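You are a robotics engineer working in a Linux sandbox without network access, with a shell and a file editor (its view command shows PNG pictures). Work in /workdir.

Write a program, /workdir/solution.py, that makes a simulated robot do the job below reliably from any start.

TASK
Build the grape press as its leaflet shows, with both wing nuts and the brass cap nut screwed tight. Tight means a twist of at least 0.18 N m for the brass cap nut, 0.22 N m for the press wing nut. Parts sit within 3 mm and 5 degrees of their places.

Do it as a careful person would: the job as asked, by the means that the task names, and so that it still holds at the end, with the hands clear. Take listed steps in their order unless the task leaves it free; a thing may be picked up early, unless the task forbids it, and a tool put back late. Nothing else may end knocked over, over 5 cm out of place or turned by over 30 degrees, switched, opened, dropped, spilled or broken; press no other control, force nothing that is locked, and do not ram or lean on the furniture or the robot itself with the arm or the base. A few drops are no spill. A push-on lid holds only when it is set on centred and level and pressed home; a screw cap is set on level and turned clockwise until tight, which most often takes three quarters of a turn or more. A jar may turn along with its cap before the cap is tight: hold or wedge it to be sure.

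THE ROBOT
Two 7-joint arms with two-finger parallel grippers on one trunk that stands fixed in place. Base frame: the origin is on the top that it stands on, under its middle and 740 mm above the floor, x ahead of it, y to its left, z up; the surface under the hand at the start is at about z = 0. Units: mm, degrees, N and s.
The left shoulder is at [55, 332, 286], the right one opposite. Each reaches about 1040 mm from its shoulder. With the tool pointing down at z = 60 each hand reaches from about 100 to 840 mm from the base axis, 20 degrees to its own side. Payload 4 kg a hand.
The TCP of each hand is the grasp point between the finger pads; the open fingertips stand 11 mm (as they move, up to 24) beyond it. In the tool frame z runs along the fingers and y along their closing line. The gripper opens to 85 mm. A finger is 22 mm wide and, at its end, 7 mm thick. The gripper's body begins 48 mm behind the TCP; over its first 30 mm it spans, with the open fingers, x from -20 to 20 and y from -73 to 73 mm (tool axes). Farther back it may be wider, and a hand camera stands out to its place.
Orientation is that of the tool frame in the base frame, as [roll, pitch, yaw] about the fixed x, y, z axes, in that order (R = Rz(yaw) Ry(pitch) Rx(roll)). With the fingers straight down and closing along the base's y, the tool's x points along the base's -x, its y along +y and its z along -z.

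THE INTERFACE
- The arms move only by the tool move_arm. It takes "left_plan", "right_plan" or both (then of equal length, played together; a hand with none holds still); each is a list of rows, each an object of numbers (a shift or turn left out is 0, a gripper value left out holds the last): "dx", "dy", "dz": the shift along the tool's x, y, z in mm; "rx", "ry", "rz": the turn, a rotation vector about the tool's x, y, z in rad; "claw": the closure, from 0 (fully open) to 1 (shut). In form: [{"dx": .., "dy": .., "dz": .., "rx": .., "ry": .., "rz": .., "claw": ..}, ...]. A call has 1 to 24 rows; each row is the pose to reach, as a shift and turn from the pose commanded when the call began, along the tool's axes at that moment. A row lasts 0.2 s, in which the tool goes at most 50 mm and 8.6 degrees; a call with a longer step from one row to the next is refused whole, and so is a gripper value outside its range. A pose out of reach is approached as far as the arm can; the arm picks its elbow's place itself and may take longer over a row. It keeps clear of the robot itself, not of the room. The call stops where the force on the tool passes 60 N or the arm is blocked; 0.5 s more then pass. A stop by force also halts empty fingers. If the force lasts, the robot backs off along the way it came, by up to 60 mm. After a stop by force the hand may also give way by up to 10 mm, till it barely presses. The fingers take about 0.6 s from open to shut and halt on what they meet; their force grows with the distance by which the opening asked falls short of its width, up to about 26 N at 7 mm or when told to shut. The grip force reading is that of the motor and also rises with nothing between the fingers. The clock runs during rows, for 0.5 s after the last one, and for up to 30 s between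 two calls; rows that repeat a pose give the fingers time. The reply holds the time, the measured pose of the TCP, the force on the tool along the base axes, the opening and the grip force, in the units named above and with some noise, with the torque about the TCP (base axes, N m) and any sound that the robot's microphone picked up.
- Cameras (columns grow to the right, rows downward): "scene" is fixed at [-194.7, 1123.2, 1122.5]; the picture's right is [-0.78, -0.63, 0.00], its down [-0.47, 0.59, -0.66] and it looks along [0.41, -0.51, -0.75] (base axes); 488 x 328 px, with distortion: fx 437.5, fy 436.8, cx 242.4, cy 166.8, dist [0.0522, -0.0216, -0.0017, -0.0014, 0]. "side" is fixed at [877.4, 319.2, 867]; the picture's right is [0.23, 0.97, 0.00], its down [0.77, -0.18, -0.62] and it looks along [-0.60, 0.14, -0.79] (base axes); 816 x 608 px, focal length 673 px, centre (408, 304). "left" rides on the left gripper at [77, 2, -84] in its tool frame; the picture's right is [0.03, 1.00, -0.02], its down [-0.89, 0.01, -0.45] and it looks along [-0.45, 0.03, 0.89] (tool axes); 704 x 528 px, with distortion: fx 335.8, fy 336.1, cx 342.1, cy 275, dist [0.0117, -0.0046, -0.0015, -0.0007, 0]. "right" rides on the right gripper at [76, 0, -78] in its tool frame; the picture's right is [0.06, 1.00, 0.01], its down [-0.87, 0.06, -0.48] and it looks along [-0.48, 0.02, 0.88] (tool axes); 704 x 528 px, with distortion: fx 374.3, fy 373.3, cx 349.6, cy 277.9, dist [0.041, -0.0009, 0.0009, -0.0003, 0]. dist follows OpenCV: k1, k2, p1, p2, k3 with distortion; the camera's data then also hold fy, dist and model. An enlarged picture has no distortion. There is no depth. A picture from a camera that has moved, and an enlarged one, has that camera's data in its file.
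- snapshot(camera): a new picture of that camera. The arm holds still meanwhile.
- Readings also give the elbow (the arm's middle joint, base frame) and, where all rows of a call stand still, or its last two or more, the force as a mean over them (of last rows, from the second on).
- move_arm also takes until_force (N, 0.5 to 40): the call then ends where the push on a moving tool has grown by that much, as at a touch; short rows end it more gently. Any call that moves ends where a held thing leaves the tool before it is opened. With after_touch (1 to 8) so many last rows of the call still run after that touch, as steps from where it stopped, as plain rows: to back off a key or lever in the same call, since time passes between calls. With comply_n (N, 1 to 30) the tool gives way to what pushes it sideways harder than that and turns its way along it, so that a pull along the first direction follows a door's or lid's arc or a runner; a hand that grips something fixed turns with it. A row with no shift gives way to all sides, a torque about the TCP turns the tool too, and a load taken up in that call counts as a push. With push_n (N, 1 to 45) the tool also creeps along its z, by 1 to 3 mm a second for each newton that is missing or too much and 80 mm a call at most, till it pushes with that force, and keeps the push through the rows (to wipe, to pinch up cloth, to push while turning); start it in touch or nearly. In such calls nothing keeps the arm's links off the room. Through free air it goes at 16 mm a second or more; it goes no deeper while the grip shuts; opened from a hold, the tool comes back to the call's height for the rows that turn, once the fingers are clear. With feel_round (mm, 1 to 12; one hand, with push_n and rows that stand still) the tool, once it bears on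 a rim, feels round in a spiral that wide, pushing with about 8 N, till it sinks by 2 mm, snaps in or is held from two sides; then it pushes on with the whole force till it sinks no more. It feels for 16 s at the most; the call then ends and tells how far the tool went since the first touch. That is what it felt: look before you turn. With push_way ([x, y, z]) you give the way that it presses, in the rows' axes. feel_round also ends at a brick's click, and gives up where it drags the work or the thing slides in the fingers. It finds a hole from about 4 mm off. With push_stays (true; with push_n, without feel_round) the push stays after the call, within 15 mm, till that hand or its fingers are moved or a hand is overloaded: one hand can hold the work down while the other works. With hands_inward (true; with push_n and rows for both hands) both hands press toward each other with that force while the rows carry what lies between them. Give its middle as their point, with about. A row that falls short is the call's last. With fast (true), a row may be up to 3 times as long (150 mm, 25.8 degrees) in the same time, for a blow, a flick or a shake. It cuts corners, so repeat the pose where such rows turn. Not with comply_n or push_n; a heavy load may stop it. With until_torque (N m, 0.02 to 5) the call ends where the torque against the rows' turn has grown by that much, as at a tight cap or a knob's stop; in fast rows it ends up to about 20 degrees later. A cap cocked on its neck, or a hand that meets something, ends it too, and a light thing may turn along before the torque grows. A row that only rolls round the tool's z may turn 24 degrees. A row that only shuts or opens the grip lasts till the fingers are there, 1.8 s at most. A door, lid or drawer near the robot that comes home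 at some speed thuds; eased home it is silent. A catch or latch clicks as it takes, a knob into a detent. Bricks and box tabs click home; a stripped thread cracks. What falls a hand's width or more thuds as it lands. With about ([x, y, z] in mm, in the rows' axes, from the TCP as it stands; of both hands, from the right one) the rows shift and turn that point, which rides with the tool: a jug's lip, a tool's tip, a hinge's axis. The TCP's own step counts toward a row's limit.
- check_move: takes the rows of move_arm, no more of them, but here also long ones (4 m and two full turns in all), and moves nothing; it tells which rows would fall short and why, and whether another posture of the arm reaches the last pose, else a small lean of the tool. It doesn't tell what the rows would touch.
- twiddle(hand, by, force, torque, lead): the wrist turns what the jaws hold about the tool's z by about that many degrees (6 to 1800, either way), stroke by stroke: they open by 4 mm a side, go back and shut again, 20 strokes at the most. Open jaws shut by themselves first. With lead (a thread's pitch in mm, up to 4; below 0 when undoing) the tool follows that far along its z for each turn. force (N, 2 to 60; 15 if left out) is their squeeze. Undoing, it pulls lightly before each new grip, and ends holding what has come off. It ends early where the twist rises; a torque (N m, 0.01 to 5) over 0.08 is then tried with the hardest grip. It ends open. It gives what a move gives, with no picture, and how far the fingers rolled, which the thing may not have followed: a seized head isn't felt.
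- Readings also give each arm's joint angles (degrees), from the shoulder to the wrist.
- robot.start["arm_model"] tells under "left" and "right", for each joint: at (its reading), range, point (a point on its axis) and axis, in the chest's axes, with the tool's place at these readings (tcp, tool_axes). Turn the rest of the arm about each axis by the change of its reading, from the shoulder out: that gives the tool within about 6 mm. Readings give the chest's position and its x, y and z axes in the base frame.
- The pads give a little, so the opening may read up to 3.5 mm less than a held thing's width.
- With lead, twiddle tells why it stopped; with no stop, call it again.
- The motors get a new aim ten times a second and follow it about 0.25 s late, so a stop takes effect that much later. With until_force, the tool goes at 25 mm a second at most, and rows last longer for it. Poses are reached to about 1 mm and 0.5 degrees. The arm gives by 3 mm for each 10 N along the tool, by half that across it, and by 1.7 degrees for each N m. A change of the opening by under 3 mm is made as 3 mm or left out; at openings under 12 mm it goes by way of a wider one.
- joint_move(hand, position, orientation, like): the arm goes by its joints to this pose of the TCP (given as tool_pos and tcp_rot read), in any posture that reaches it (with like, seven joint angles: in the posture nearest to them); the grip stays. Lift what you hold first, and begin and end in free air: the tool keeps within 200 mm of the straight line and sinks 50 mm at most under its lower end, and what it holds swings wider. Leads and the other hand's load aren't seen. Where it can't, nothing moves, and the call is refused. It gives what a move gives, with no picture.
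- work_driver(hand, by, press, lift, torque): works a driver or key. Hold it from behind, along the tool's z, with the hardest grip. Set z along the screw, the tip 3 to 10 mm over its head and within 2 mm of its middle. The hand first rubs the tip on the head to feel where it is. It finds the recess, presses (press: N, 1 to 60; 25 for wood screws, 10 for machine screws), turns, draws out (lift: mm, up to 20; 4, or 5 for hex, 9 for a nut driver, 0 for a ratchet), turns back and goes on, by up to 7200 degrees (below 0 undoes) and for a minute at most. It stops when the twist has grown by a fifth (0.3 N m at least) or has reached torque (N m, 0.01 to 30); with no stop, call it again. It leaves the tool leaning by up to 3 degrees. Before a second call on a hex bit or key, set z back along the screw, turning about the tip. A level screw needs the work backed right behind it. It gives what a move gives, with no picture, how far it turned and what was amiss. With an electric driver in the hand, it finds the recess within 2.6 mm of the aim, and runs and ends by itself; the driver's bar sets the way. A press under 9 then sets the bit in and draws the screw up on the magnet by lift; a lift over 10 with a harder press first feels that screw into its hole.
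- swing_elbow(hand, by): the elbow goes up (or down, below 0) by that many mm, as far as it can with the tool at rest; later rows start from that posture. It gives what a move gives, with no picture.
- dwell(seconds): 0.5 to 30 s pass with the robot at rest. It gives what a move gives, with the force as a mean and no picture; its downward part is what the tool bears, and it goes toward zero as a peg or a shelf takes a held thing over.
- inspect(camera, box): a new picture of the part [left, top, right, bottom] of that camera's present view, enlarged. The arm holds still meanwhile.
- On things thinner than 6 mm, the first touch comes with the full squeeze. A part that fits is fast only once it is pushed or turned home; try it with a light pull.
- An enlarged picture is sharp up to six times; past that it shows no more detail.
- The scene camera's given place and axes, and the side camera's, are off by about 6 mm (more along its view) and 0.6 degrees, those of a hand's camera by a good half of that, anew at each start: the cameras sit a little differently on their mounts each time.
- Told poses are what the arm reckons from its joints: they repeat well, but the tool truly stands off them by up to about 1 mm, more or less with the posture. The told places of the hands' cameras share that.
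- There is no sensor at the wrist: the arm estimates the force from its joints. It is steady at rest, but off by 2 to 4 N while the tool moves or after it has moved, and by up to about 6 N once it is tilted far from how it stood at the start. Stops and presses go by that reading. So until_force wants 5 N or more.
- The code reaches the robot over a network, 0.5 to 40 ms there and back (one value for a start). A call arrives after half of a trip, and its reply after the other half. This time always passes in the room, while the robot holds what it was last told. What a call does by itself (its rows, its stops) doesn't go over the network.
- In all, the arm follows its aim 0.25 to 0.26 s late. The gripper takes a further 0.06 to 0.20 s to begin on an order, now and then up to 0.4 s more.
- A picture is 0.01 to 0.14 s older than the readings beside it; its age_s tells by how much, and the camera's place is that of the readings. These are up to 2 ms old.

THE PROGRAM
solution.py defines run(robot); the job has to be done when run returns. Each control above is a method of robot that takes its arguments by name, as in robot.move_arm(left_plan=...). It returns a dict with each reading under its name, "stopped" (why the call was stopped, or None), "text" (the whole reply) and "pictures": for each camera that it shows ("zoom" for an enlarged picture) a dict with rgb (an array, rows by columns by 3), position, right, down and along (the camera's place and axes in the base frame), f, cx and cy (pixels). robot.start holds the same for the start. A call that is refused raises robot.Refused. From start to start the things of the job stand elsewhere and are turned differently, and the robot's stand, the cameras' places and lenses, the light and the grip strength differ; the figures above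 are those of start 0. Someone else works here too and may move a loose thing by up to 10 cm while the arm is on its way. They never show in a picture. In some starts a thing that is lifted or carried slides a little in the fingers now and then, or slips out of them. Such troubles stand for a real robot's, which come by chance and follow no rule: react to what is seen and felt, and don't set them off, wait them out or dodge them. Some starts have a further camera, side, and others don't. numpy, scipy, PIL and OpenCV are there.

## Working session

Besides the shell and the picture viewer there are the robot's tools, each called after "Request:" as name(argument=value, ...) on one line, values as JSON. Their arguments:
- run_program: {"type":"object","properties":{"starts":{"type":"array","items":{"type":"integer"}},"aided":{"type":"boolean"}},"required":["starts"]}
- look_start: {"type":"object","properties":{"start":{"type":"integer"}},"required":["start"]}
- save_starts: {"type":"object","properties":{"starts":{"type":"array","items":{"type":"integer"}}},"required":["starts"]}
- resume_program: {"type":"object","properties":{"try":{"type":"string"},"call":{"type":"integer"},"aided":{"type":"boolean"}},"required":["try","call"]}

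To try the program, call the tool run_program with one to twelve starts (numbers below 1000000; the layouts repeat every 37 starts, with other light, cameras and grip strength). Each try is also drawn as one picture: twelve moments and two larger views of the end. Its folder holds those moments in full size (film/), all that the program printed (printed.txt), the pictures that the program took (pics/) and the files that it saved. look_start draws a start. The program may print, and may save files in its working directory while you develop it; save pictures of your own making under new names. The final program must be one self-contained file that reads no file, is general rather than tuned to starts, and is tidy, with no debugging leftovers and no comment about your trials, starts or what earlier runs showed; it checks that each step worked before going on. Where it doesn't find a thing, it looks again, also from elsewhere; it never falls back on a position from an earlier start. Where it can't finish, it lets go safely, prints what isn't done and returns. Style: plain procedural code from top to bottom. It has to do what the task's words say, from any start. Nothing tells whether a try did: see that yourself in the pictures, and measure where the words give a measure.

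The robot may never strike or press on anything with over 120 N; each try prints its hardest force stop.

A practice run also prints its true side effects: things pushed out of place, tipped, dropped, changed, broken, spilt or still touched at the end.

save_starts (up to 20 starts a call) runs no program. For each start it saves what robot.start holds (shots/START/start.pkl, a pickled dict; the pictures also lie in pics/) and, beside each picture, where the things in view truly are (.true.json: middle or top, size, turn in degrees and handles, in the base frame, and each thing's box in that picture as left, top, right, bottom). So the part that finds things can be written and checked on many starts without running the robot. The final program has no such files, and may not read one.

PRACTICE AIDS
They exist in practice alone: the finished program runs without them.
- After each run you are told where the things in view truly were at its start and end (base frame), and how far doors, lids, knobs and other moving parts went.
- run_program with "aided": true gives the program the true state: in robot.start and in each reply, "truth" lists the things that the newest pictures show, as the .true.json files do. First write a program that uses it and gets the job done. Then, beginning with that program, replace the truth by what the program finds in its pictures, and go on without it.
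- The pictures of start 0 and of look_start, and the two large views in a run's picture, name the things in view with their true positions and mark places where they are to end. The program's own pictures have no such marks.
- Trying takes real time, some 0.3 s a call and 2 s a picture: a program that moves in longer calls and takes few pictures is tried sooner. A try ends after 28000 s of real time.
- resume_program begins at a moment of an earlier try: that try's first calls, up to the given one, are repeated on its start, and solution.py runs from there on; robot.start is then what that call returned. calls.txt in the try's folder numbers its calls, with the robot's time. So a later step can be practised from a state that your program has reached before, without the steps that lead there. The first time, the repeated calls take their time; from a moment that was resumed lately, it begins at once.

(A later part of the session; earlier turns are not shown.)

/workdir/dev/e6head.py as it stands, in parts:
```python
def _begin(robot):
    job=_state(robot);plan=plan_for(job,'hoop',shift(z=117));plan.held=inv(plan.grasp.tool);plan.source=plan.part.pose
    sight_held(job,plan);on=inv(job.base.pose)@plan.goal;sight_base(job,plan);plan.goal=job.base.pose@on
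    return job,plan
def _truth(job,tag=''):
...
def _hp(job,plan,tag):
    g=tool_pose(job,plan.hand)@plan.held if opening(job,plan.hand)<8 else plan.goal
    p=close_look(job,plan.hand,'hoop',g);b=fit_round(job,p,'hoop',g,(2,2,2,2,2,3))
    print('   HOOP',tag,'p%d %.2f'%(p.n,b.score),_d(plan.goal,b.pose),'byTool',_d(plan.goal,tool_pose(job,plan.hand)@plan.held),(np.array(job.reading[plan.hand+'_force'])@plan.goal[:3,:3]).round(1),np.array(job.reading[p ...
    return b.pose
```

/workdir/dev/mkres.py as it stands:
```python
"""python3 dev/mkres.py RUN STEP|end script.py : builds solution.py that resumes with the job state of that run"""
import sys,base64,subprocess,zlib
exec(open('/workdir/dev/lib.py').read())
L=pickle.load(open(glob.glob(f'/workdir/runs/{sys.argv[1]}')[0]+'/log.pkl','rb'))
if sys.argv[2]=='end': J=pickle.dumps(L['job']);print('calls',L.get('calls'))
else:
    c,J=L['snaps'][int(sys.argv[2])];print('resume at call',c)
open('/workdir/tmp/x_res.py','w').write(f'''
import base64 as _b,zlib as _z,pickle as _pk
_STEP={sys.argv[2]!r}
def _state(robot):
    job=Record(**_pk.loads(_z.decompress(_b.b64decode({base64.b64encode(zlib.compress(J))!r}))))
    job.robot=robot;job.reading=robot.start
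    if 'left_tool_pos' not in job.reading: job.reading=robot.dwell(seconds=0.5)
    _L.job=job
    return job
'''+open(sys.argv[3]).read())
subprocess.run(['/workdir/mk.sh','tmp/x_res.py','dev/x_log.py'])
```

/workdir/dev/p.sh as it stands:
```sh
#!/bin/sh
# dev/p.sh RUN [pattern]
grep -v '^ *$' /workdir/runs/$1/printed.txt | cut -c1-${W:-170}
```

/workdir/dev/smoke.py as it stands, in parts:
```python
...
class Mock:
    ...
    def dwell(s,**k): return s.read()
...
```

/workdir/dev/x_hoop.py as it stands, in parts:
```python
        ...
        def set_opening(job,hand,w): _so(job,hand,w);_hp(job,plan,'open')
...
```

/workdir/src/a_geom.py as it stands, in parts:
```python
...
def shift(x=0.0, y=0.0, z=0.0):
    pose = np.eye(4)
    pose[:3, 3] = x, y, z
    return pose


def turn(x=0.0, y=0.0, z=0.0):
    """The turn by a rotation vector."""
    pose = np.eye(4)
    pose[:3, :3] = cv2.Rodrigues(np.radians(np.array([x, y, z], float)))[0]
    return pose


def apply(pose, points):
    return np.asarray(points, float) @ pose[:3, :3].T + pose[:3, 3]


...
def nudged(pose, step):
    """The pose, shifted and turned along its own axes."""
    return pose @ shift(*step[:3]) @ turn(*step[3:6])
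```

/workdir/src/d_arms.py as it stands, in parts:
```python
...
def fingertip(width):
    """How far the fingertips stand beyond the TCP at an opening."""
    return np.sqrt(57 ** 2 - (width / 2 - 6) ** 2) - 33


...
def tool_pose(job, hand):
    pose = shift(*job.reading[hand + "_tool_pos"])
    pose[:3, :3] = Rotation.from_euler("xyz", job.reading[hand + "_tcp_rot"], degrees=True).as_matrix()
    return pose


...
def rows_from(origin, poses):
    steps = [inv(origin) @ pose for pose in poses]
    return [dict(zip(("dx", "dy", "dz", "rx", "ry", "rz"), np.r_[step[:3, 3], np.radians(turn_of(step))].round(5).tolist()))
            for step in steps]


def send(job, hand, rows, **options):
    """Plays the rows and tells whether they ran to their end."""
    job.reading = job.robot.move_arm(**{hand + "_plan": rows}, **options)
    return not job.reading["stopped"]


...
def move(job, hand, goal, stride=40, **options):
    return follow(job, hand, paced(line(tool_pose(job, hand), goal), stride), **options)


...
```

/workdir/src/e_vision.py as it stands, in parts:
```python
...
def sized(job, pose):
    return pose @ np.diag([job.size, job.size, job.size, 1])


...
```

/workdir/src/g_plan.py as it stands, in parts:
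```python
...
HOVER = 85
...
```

View /workdir/tmp/m.png

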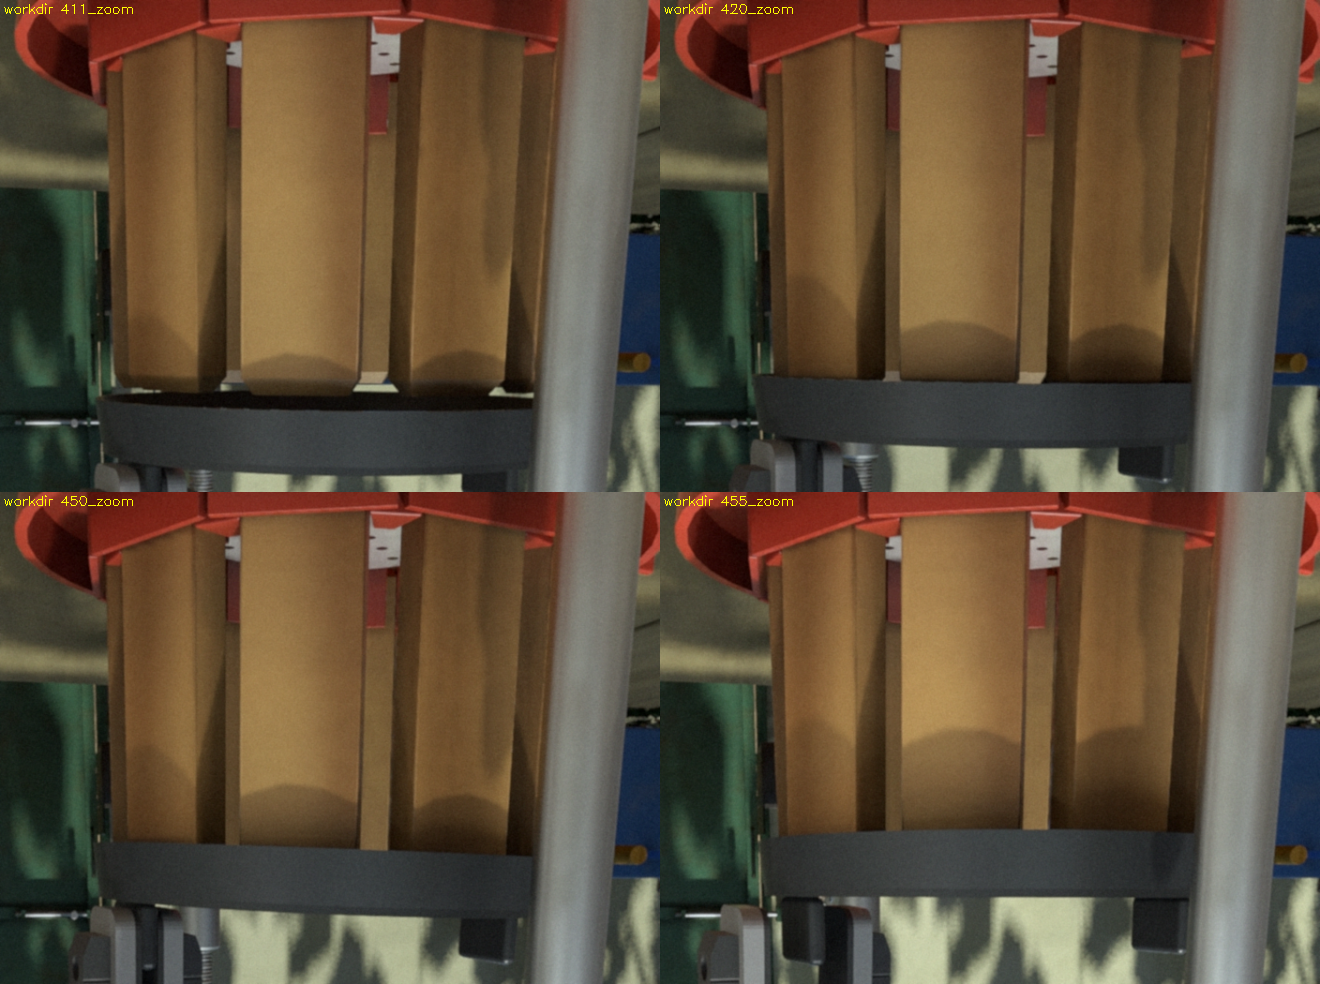

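```bash
cd /workdir && cat dev/e6head.py > tmp/e.py; cat >> tmp/e.py <<'E'
def run(robot):
    job,plan=_begin(robot);h=plan.hand
    last=shift(z=12)@plan.goal@inv(plan.held);move(job,h,last,15)
    for z in (6,0,-2,-4,-6,-8,-10):
        T=shift(z=z)@plan.goal@inv(plan.held)
        send(job,h,rows_from(last,[nudged(last,np.r_[(inv(last)@T)[:3,3],0,0,0]*t) for t in (.25,.5,.75,1,1,1)]))
        last=T
        _hp(job,plan,z)
    _truth(job)
    for z in (-6,-3,-1):
        T=shift(z=z)@plan.goal@inv(plan.held);send(job,h,rows_from(last,[T,T,T]));last=T;_hp(job,plan,z)
    set_opening(job,h,20);_hp(job,plan,'open');robot.dwell(seconds=2);_hp(job,plan,'open');_truth(job)
E
python3 dev/mkres.py 026_start12 11 tmp/e.py
```

```text
1418 solution.py
resume at call 341
```

Request:
resume_program(try="026_start12", call=358, aided=true)

```text
start 12: the program ran to its end; ended at 625 s after 29 calls; force stops 0; side effects: none; picture: runs/029_start12/film.png
truly, at the start (base frame, mm): grape press base middle [403.0, 314.0, 85.0], turned -117.0 degrees; strainer disc middle [287.0, 71.0, 6.0], turned -108.0 degrees; oak stave middle [701.0, 600.0, 51.0], turned -26.0 degrees; oak stave middle [686.0, 564.0, 51.0], turned -23.0 degrees; oak stave middle [670.0, 528.0, 51.0], turned -23.0 degrees; oak stave middle [655.0, 492.0, 51.0], turned -23.0 degrees; oak stave middle [640.0, 457.0, 51.0], turned -23.0 degrees; oak stave middle [645.0, 624.0, 51.0], turned -23.0 degrees; oak stave middle [630.0, 588.0, 51.0], turned 156.0 degrees; oak stave middle [614.0, 552.0, 51.0], turned -23.0 degrees; oak stave middle [599.0, 517.0, 51.0], turned -23.0 degrees; oak stave middle [567.0, 470.0, 51.0], turned -23.0 degrees; basket hoop middle [459.0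, 109.0, 10.0], turned -91.0 degrees; press crossbar middle [406.0, 551.0, 42.0], turned -161.0 degrees; spindle handle middle [560.0, 273.0, 2.0], turned 95.0 degrees; thick washer middle [118.0, 149.0, -1.0], turned -176.0 degrees
truly, at the end (base frame, mm): grape press base middle [403.0, 314.0, 85.0], turned -117.0 degrees; strainer disc middle [411.0, 310.0, 34.0], turned 172.0 degrees; oak stave middle [459.0, 335.0, 69.0], turned 117.0 degrees; oak stave middle [435.0, 358.0, 69.0], turned 153.0 degrees; oak stave middle [402.0, 363.0, 69.0], turned 9.0 degrees; oak stave middle [449.0, 272.0, 69.0], turned -135.0 degrees; oak stave middle [373.0, 347.0, 69.0], turned -135.0 degrees; oak stave middle [420.0, 258.0, 69.0], turned 9.0 degrees; oak stave middle [364.0, 285.0, 69.0], turned 117.0 degrees; oak stave middle [358.0, 318.0, 69.0], turned -99.0 degrees; oak stave middle [464.0, 301.0, 69.0], turned 81.0 degrees; oak stave middle [387.0, 264.0, 69.0], turned -27.0 degrees; basket hoop middle [412.0, 313.0, 120.0], turned 63.0 degrees; press crossbar middle [406.0, 551.0, 42.0], turned -161.0 degrees; spindle handle middle [560.0, 273.0, 2.0], turned 95.0 degrees; thick washer middle [118.0, 149.0, -1.0], turned -176.0 degrees
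```

```bash
cd /workdir && W=520 dev/p.sh 029_start12 | sed 's/  */ /g; s/\[ /[/g'
```

```text
 held p0 0.58 sh 0.68 [0.7 -0.4 -0.6] [-0.6 -0.5 -0.1] w -0.2
 base p1 0.51 sh 0.46 [-0.1 -0. -0.1] [0. 0. 0.]
 HOOP 6 p2 0.67 [-1. -1. 8.5] [0.8 -0.1 0.2] byTool [-1.1 -1.4 7.4] [0.2 -0.1 0.2] [-2.3 -3.3 4.2] [0.19 -0.24 -0.23]
 HOOP 0 p3 0.64 [-0.7 -0.5 5.8] [1.7 -0.1 0.3] byTool [-0.8 -1.1 4. ] [0.3 -0. 0.3] [-2.8 -3.1 6.6] [0.48 -0.28 -0.17]
 HOOP -2 p4 0.65 [-1.6 -0.9 4.9] [2.1 -0.8 0.6] byTool [-2. -1.7 2.6] [0.2 0.1 0.4] [-4.1 -3.5 8.4] [0.58 -0.26 -0.06]
 HOOP -4 p5 0.66 [0.9 -0.8 2.5] [2. 0.4 0.1] byTool [0.7 -1.8 0.1] [0.2 0.5 0.3] [1.7 -1.8 7.9] [0.25 0.15 -0.24]
 HOOP -6 p6 0.66 [1.3 -0.9 2.1] [2.2 0.8 0.1] byTool [1.2 -1.9 -0.3] [0.2 0.4 0.3] [1.4 -1.8 10.4] [0.1 0.13 -0.24]
 HOOP -8 p7 0.65 [1.6 -1.1 2.3] [2.4 0.7 0.1] byTool [1.3 -2. -0.7] [0.2 0.3 0.2] [1.7 -1.3 14.5] [0.23 0.22 -0.14]
 HOOP -10 p8 0.64 [1.5 -1.3 2.2] [2.6 0.7 0.1] byTool [1.3 -2.4 -0.9] [0.1 0.2 0.2] [1.1 -0.4 18.6] [0.25 0.21 -0.14]
 T [1.5 -2.3 3.2] 3 +0+1+0/0 +0+1+0/0 -0+1+0/0 -1+1+0/0 -0+0+0/1 -1+0+0/2 +1+0+0/0 +0+1+0/0 +1-0+0/0 -0-0+0/0
 HOOP -6 p9 0.65 [1.6 -0.9 2.2] [2.2 0.8 0.1] byTool [1.3 -1.8 -0.7] [0.2 0.3 0.2] [2. -1.3 10.8] [0.18 0.18 -0.16]
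 HOOP -3 p10 0.67 [1.6 -0.6 2.2] [2. 0.8 0.1] byTool [1.3 -1.4 -0.4] [0.3 0.3 0.3] [2.4 -2.1 4.8] [0.08 0.08 -0.17]
 HOOP -1 p11 0.66 [1.4 -0.1 2.2] [1.6 0.7 0.1] byTool [1.2 -0.8 0.3] [0.2 0.2 0.2] [2.4 -2.3 3.3] [0.12 -0.02 -0.2 ]
 HOOP open p12 0.66 [2.6 0.5 1.5] [0.7 1.7 -0.1] byTool [1.4 -1. 0.8] [0.3 0.3 0.2] [-0.2 -1.3 1.5] [0.27 -0.16 -0.16]
 HOOP open p13 0.65 [2.6 0.5 1.5] [0.7 1.7 -0.1] byTool [1.4 -1. 0.8] [0.3 0.3 0.2] [-0.2 -1.3 1.5] [0.27 -0.16 -0.16]
 T [3.3 0.8 2.2] 2 +0+1+0/0 +0+1+0/0 -0+1+0/0 +0-0+0/0 -0+0+0/1 -2-1+0/4 -1+0+0/2 -0-0+0/1 -0-1+0/0 +0+1+0/0
[t622 w58 p14] END
```

```bash
cd /workdir && cat dev/e6head.py > tmp/e.py; cat >> tmp/e.py <<'E'
def run(robot):
    job,plan=_begin(robot);h=plan.hand
    move(job,h,shift(z=15)@plan.goal@inv(plan.held),15)
    move(job,h,shift(z=5)@plan.goal@inv(plan.held),1);_hp(job,plan,'held')
    set_opening(job,h,20);_hp(job,plan,'open')
    top=plan.goal@plan.grasp.tool@shift(z=-HOVER)
    move(job,h,top);set_opening(job,h,0)
    for i in range(5):
        H=_hp(job,plan,'look');_truth(job)
        spots=[apply(turn(z=a),(60,0,32.4 if a%180==90 else 15)) for a in range(0,360,45)]
        spot=max(spots,key=lambda s:apply(H,s)[2]-s[2]);P=apply(sized(job,H),spot)
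        T=top.copy();T[:3,3]=P+(0,0,fingertip(0))
        move(job,h,shift(z=30)@T);move(job,h,shift(z=4)@T,12)
        r=move(job,h,shift(z=-16)@T,1.5,until_force=12);here=tool_pose(job,h)
        print('press',spot.round(),r,(here-T)[:3,3],job.reading[h+'_force'])
        move(job,h,shift(z=30)@T,6);move(job,h,top)
    H=_hp(job,plan,'look');_truth(job)
E
python3 dev/mkres.py 026_start12 11 tmp/e.py
```

```text
1423 solution.py
resume at call 341
```

Request:
resume_program(try="026_start12", call=358, aided=true)

```text
start 12: the program ran to its end; ended at 655 s after 46 calls; force stops 0; side effects: none; picture: runs/030_start12/film.png
truly, at the start (base frame, mm): grape press base middle [403.0, 314.0, 85.0], turned -117.0 degrees; strainer disc middle [287.0, 71.0, 6.0], turned -108.0 degrees; oak stave middle [701.0, 600.0, 51.0], turned -26.0 degrees; oak stave middle [686.0, 564.0, 51.0], turned -23.0 degrees; oak stave middle [670.0, 528.0, 51.0], turned -23.0 degrees; oak stave middle [655.0, 492.0, 51.0], turned -23.0 degrees; oak stave middle [640.0, 457.0, 51.0], turned -23.0 degrees; oak stave middle [645.0, 624.0, 51.0], turned -23.0 degrees; oak stave middle [630.0, 588.0, 51.0], turned 156.0 degrees; oak stave middle [614.0, 552.0, 51.0], turned -23.0 degrees; oak stave middle [599.0, 517.0, 51.0], turned -23.0 degrees; oak stave middle [567.0, 470.0, 51.0], turned -23.0 degrees; basket hoop middle [459.0, 109.0, 10.0], turned -91.0 degrees; press crossbar middle [406.0, 551.0, 42.0], turned -161.0 degrees; spindle handle middle [560.0, 273.0, 2.0], turned 95.0 degrees; thick washer middle [118.0, 149.0, -1.0], turned -176.0 degrees
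truly, at the end (base frame, mm): grape press base middle [403.0, 314.0, 85.0], turned -117.0 degrees; strainer disc middle [412.0, 310.0, 34.0], turned 172.0 degrees; oak stave middle [459.0, 334.0, 69.0], turned 117.0 degrees; oak stave middle [435.0, 358.0, 69.0], turned 153.0 degrees; oak stave middle [402.0, 363.0, 69.0], turned 9.0 degrees; oak stave middle [449.0, 272.0, 69.0], turned -135.0 degrees; oak stave middle [373.0, 347.0, 69.0], turned -135.0 degrees; oak stave middle [420.0, 259.0, 69.0], turned 9.0 degrees; oak stave middle [365.0, 286.0, 69.0], turned 117.0 degrees; oak stave middle [360.0, 317.0, 69.0], turned -99.0 degrees; oak stave middle [465.0, 301.0, 69.0], turned 81.0 degrees; oak stave middle [388.0, 263.0, 69.0], turned -27.0 degrees; basket hoop middle [414.0, 315.0, 123.0], turned 63.0 degrees; press crossbar middle [406.0, 551.0, 42.0], turned -161.0 degrees; spindle handle middle [560.0, 273.0, 2.0], turned 95.0 degrees; thick washer middle [118.0, 149.0, -1.0], turned -176.0 degrees
```

```bash
cd /workdir && W=520 dev/p.sh 030_start12 | sed 's/  */ /g; s/\[ /[/g; s/byTool.*//'
```

```text
 held p0 0.58 sh 0.68 [0.7 -0.4 -0.6] [-0.6 -0.5 -0.1] w -0.2
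 base p1 0.51 sh 0.46 [-0.1 -0. -0.1] [0. 0. 0.]
 HOOP held p2 0.67 [-0. 0.1 7.8] [0.5 -0.3 0.1] 
 HOOP open p3 0.68 [5. 0.2 4. ] [0.7 3.6 0.1] 
 HOOP look p4 0.03 [3. 1. 79.9] [-1. 0.2 -0.8] 
 T [6. -0.1 5.2] 4 +0+1+0/0 +0+1+0/0 -0+1+0/0 -2+1+0/4 -2-0+0/4 -1+0+0/4 -2+1+0/3 -0-0+0/1 +1-0+0/0 -0-0+0/0
press [-0. -60. 32.] True [0.74 -0.23 -16.37] [2.0, -0.2, 1.7]
 HOOP look p5 0.03 [3.8 -0.2 83.8] [1.2 -0.4 -2. ] 
 T [6. -0.1 5.2] 4 +0+1+0/0 +0+1+0/0 -0+1+0/0 -2+1+0/4 -2-0+0/4 -1+0+0/4 -2+1+0/3 -0-0+0/1 +1-0+0/0 -0-0+0/0
press [0. 60. 32.] True [0.18 -0.15 -16.15] [0.7, -1.7, 1.0]
 HOOP look p6 0.02 [4.9 0.5 85.3] [-1.6 0.4 -0.2] 
 T [6. -0.1 5.2] 4 +0+1+0/0 +0+1+0/0 -0+1+0/0 -2+1+0/4 -2-0+0/4 -1+0+0/4 -2+1+0/3 -0-0+0/1 +1-0+0/0 -0-0+0/0
press [-0. -60. 32.] True [0.13 0.38 -15.68] [1.7, -0.1, 1.2]
 HOOP look p7 0.03 [4.7 0.7 84.9] [-0.8 0.2 0.2] 
 T [6. -0.1 5.2] 4 +0+1+0/0 +0+1+0/0 -0+1+0/0 -2+1+0/4 -2-0+0/4 -1+0+0/4 -2+1+0/3 -0-0+0/1 +1-0+0/0 -0-0+0/0
press [-0. -60. 32.] True [0.4 0.2 -16.5] [1.2, -0.3, 1.2]
 HOOP look p8 0.03 [4.1 0.4 84.1] [-1.5 0.5 -0.1] 
 T [6. -0.1 5.2] 4 +0+1+0/0 +0+1+0/0 -0+1+0/0 -2+1+0/4 -2-0+0/4 -1+0+0/4 -2+1+0/3 -0-0+0/1 +1-0+0/0 -0-0+0/0
press [-0. -60. 32.] True [-0.43 -0.27 -15.97] [2.6, -2.4, -0.6]
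 HOOP look p9 0.03 [4.2 0.4 85.3] [-1.8 0.4 -0.1] 
 T [6. -0.1 5.2] 4 +0+1+0/0 +0+1+0/0 -0+1+0/0 -2+1+0/4 -2-0+0/4 -1+0+0/4 -2+1+0/3 -0-0+0/1 +1-0+0/0 -0-0+0/0
[t655 w55 p10] END
```

```bash
cd /workdir && ls && cat mk.sh && wc -l src/* && ls dev
```

```text
dev
mk.sh
mont.py
pics
runs
shots
solution.py
src
start0
tmp
#!/bin/sh
cd /workdir; cat src/*.py "$@" > solution.py; python3 -c "import solution" && wc -l solution.py
   69 src/a_geom.py
  107 src/b_shapes.py
  106 src/c_parts.py
  187 src/d_arms.py
  183 src/e_vision.py
  242 src/f_survey.py
  138 src/g_plan.py
  273 src/h_run.py
 1305 total
basic.py
cr.py
dims.py
e1.py
e2.py
e3.py
e3head.py
e4.py
e5.py
e6head.py
ed.py
kin.py
lib.py
mkres.py
models0.py
odd.py
ortho_all.py
ov.py
p.sh
smoke.py
smoke.sh
t1.py
t10.py
t11.py
t12.py
t13.py
t14.py
t2.py
t3.py
t4.py
t5.py
t6.py
t7.py
t8.py
t9.py
v.py
x_hoop.py
x_log.py
x_survey.py
```

```bash
cd /workdir && cat src/a_geom.py src/b_shapes.py src/c_parts.py
```

```text
"""Builds the grape press: strainer, ten staves, hoop, crossbar, washers, wing nuts, handle, cap nut.

Things are found and measured by fitting edge models to the pictures of the hand cameras.
Poses are 4 x 4 matrices in the base frame; lengths are in mm and angles in degrees.
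"""
import contextlib
import functools
import itertools
from types import SimpleNamespace as Record

import cv2
import numpy as np
from numpy.linalg import inv, norm
from scipy import fft
from scipy.optimize import least_squares
from scipy.spatial import ConvexHull
from scipy.spatial.transform import Rotation


# ---------------------------------------------------------------- poses

def shift(x=0.0, y=0.0, z=0.0):
    pose = np.eye(4)
    pose[:3, 3] = x, y, z
    return pose


def turn(x=0.0, y=0.0, z=0.0):
    """The turn by a rotation vector."""
    pose = np.eye(4)
    pose[:3, :3] = cv2.Rodrigues(np.radians(np.array([x, y, z], float)))[0]
    return pose


def apply(pose, points):
    return np.asarray(points, float) @ pose[:3, :3].T + pose[:3, 3]


def turn_of(pose):
    return Rotation.from_matrix(pose[:3, :3]).as_rotvec(degrees=True)


def yaw_of(pose):
    return np.degrees(np.arctan2(pose[1, 0], pose[0, 0]))


def lean_of(pose):
    return np.degrees(np.arccos(np.clip(pose[2, 2], -1, 1)))


def is_near(a, b, distance, angle):
    return norm((a - b)[:3, 3]) < distance and norm(turn_of(inv(a) @ b)) < angle


def wrap(angle, period=360):
    return (angle + period / 2) % period - period / 2


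def swing(a, b):
    """The smallest turn that takes direction a to direction b, as a rotation vector."""
    axis = np.cross(a, b)
    return axis / max(norm(axis), 1e-9) * np.degrees(np.arctan2(norm(axis), np.dot(a, b)))


def nudged(pose, step):
    """The pose, shifted and turned along its own axes."""
    return pose @ shift(*step[:3]) @ turn(*step[3:6])


# ---------------------------------------------------------------- shapes

def block(corners, pose=np.eye(4)):
    """A convex solid: its face planes and its edges."""
    corners = apply(pose, corners)
    hull = ConvexHull(corners)
    edges = []
    for face, others in enumerate(hull.neighbors):
        for other in others[others > face]:
            if hull.equations[face, :3] @ hull.equations[other, :3] < 0.99:
                edges.append(corners[np.intersect1d(hull.simplices[face], hull.simplices[other])])
    return Record(planes=np.unique(hull.equations.round(5), axis=0), edges=edges, profile=None)


def loft(*levels, pose=np.eye(4)):
    """A convex solid through the rectangles (x0, x1, y0, y1, z)."""
    return block([(x, y, z) for x0, x1, y0, y1, z in levels for x in (x0, x1) for y in (y0, y1)], pose)


def box(x0, x1, y0, y1, z0, z1, pose=np.eye(4)):
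    return loft((x0, x1, y0, y1, z0), (x0, x1, y0, y1, z1), pose=pose)


def lathe(*profile, x=0.0, y=0.0, smooth=()):
    """An upright solid of revolution through the points (radius, z); the smooth ones show no edge."""
    return Record(profile=np.array(profile, float), centre=np.array([x, y, 0.0]), smooth=smooth)


def shape(solids, spacing):
    """Solids with points along their edges, and the edges' directions there."""
    points, ways = [], []
    for solid in solids:
        if solid.profile is None:
            for a, b in solid.edges:
                count = int(norm(b - a) / spacing + 0.5)
                points += [a + (b - a) * (i + 0.5) / count for i in range(count)]
                ways += [(b - a) / norm(b - a)] * count
            continue
        for index, (radius, z) in enumerate(solid.profile):
            if radius > 0 and index not in solid.smooth:
                for a in np.linspace(0, 2 * np.pi, max(int(2 * np.pi * radius / spacing), min(int(5 * radius), 24)), False):
                    points.append(solid.centre + (radius * np.cos(a), radius * np.sin(a), z))
                    ways.append((-np.sin(a), np.cos(a), 0))
    points = np.array(points)
    return Record(solids=solids, spacing=spacing, points=points, ways=np.array(ways),
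                  footprint=ConvexHull(points[:, :2]).equations,
                  bounds=box(*np.array([points.min(0) - 1, points.max(0) + 1]).T.ravel()))


def outline(form, eye):
    """The edge points of a shape and the points on the contours of its round solids, seen from eye."""
    points, ways = [form.points], [form.ways]
    for solid in form.solids:
        if solid.profile is None:
            continue
        x, y, z = eye - solid.centre
        for (r0, z0), (r1, z1) in zip(solid.profile, solid.profile[1:]):
            count = int(abs(z1 - z0) / form.spacing + 0.5)
            cosine = (r0 + (r1 - r0) * (z - z0) / (z1 - z0)) / (np.hypot(x, y) + 1e-9) if count else 1
            if abs(cosine) < 1:
                for a in np.arctan2(y, x) + np.arccos(cosine) * np.array([-1, 1]):
                    low, high = (solid.centre + (r * np.cos(a), r * np.sin(a), h) for r, h in ((r0, z0), (r1, z1)))
                    points.append(low + np.outer((np.arange(count) + 0.5) / count, high - low))
                    ways.append(np.tile((high - low) / norm(high - low), (count, 1)))
    return np.vstack(points), np.vstack(ways)


def hides(solid, points, eye):
    """Which of the points lie behind the solid, seen from eye."""
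    ray = eye - points
    length = norm(ray, axis=1, keepdims=True)
    ray = ray / length
    with np.errstate(all="ignore"):
        if solid.profile is None:
            rate = ray @ solid.planes[:, :3].T + 1e-12
            meet = -(points @ solid.planes[:, :3].T + solid.planes[:, 3] + 0.05) / rate
            enter = np.where(rate < 0, meet, 0).max(1)
            return enter < np.where(rate > 0, meet, length).min(1)
        x, y, z = (points - solid.centre).T[:, :, None]
        u, v, w = ray.T[:, :, None]
        (r0, z0), (dr, dz) = solid.profile[:-1].T, np.diff(solid.profile, axis=0).T
        dz = np.where(dz == 0, 1e-3, dz)
        radius, growth = r0 + dr * (z - z0) / dz, dr * w / dz
        a, b, c = u * u + v * v - growth ** 2, x * u + y * v - radius * growth, x * x + y * y - radius ** 2
        hidden = np.zeros(len(points), bool)
        for sign in (-1, 1):
            meet = (-b + sign * np.sqrt(b * b - a * c)) / a
            share = (z + meet * w - z0) / dz
            hidden |= ((meet > 0.3) & (meet < length) & (share >= 0) & (share <= 1)).any(1)
        return hidden


def hidden_by(bodies, points, eye):
    """Which of the points lie behind one of the bodies, each a shape with its pose and size."""
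    hidden = np.zeros(len(points), bool)
    for form, placing in bodies:
        back = inv(placing)
        local, local_eye = apply(back, points), apply(back, eye)
        open_ = np.flatnonzero(~hidden & hides(form.bounds, local, local_eye))
        for solid in form.solids:
            if len(open_):
                behind = hides(solid, local[open_], local_eye)
                hidden[open_[behind]] = True
                open_ = open_[~behind]
    return hidden



# ---------------------------------------------------------------- the parts, at their nominal size

POST = 102
SLOT_RADIUS = 58.1
FLOOR = 30
STUD_PITCH, SPINDLE_PITCH = 1.5, 1.0


def base_shape():
    solids = [lathe((0, 27), (87, 27), (87, 42), (84, 42), (84, FLOOR), (0, FLOOR))]
    for slot in range(10):
        at = turn(z=36 * slot)
        solids += [loft((63.5, 67.5, -20.6, 20.6, FLOOR), (63.5, 67.5, -20.6, 20.6, 47), (65.5, 67.5, -20.6, 20.6, 50), pose=at),
                   loft((49.8, 52.7, -11, 11, FLOOR), (49.8, 52.7, -11, 11, 47), (49.8, 50.7, -11, 11, 50), pose=at),
                   block([(x, side * y, z) for x, y in ((54.7, 2.56), (64.7, 5.7)) for side in (-1, 1) for z in (FLOOR, 50)],
                         at @ turn(z=18))]
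    for side in (-1, 1):
        solids += [lathe((8, 42), (8, 158.8), (6.8, 160), (4.8, 160), (4.8, 193.3), (4, 195), (0, 195), x=side * POST),
                   box(side * 86, side * 115, -13.5, 13.5, 25, 42)]
    return shape(solids, 4)


def rack_shape():
    solids = [box(-60, 60, -105, 105, 0, 9.5)]
    for row in range(-2, 3):
        solids += [box(-55, 55, side * 6, side * 12.6, 9.5, 31.5, shift(y=42 * row)) for side in (-1, 1)]
        solids += [box(x0, x1, -6, 6, 9.5, 31.5, shift(y=42 * row)) for x0, x1 in ((-55, -48.8), (-17.3, 17.3), (48.8, 55))]
    return shape(solids, 4)


def stave_solid(pose=np.eye(4)):
    return loft((-11.5, 11.5, -2.5, 2.5, 0), (-14, 14, -5, 5, 4.2), (-14, 14, -5, 5, 95.8), (-11.5, 11.5, -2.5, 2.5, 100), pose=pose)


def hoop_shape():
    return shape([lathe((69.5, 0), (68.2, 15), (53, 15), (53, 13), (65.2, 13), (68.5, 0)),
                  box(-12, 12, 58.3, 62.7, 15, 32.4), box(-12, 12, -62.7, -58.3, 15, 32.4)], 3)


def crossbar_shape():
    return shape([lathe((47, 0), (47, 4.5), (8, 14), (8, 41), (18, 41), (18, 65), (17, 66), (8, 66), (8, 78), (0, 78)),
                  box(-118, 118, -13, 13, 44, 60),
                  loft((-4.5, 4.5, -4.5, 4.5, 78), (-4.5, 4.5, -4.5, 4.5, 89.3), (-2.6, 2.6, -2.6, 2.6, 92)),
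                  lathe((2.8, 92), (2.8, 100), (2, 101), (0, 101)),
                  lathe((5.85, 60.1), (0, 60.1), x=POST), lathe((5.85, 60.1), (0, 60.1), x=-POST)], 3)


def handle_shape():
    solids = []
    for side in (-1, 1):
        solids += [box(side * 5.3, side * 44, -8.7, 8.7, 0, 14), box(-5.3, 5.3, side * 5.3, side * 8.7, 0, 14),
                   lathe((11, 0), (11, 13), (10, 13.9), (0, 13.9), x=side * 50)]
    return shape(solids, 2)


def ring(radius, height):
    return lathe((5.4, 0), (radius, 0), (radius, height), (6.2, height), (5.4, height - 0.8), (5.4, 0), smooth=(5,))


def wing_nut_shape():
    wing = (8.5, 1.8), (18, 4.6), (24, 14), (22, 22.6), (15.2, 22.6), (8.5, 10.5)
    return shape([ring(11, 11)] + [block([(side * x, y, z) for x, z in wing for y in (-1.9, 1.9)]) for side in (-1, 1)], 1.5)


RACK_SEATS = [shift(33 * side, 42 * row, 10) for row in range(-2, 3) for side in (-1, 1)]
SHAPES = {
    "base": base_shape(),
    "rack": rack_shape(),
    "full rack": shape(rack_shape().solids + [stave_solid(seat) for seat in RACK_SEATS], 4),
    "stave": shape([stave_solid()], 2),
    "strainer": shape([lathe((45, 0), (47.1, 2), (47.1, 3), (46.1, 4), (6.9, 4), (6.9, 22.9), (5.8, 24), (0, 24), smooth=(0,))], 3),
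    "hoop": hoop_shape(),
    "crossbar": crossbar_shape(),
    "washer": shape([ring(12.5, 8)], 1.5),
    "wing nut": wing_nut_shape(),
    "handle": handle_shape(),
    "cap nut": shape([lathe((13, 0), (13, 13), (10.4, 15.7), (5.9, 18.1), (0, 19), smooth=(2, 3))], 1.5),
}


def grip(centre, width, room, yaws=(0, 180)):
    """A place to take a part: its width there, how far below it the fingertips may go, and the tool's yaws."""
    return Record(centre=np.array(centre, float), width=width, room=room, yaws=yaws)


def kind(radius, period, cell, sure, grips=(), lead=0, lookalike=0):
    """period: the turn that leaves it unchanged; cell: the grid to seek it on; sure: the score of a true sighting;
    lead: how far it slides to its seat; lookalike: the turn that leaves it almost unchanged."""
    return Record(radius=radius, period=period, cell=cell, sure=sure, grips=grips, lead=lead, lookalike=lookalike)


ANY_YAW = range(0, 360, 20)
PARTS = {
    "base": kind(115, 180, 3, 0.25, lookalike=36),
    "full rack": kind(120, 180, 2.5, 0.25),
    "crossbar": kind(118, 180, 3, 0.3, [grip((0, 0, 56), 36, 14)], lead=35),
    "hoop": kind(70, 180, 2, 0.45, [grip((0, side * 60.5, 26), 5, 7) for side in (-1, 1)], lead=13, lookalike=12),
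    "strainer": kind(47, 0, 2, 0.45, [grip((0, 0, 15), 14, 9, ANY_YAW)], lead=20),
    "handle": kind(61, 180, 2, 0.3, [grip((0, 0, 9), 17.4, 6.5)], lead=23),
    "wing nut": kind(24, 180, 1.2, 0.25, [grip((0, 0, 7), 22, 4.5), grip((0, 0, 15), 48, 12, (90, 270))], lead=11),
    "washer": kind(12.5, 0, 1.2, 0.4, [grip((0, 0, 6), 25, 4.2, ANY_YAW)], lead=19),
    "cap nut": kind(13, 0, 1.2, 0.4, [grip((0, 0, 8), 26, 5.5, ANY_YAW)], lead=9),
    "stave": kind(14, 180, 1.2, 0.22, [grip((0, 0, 86), 10, 14), grip((0, 0, 86), 28, 14, (90, 270))], lead=21),
}
```

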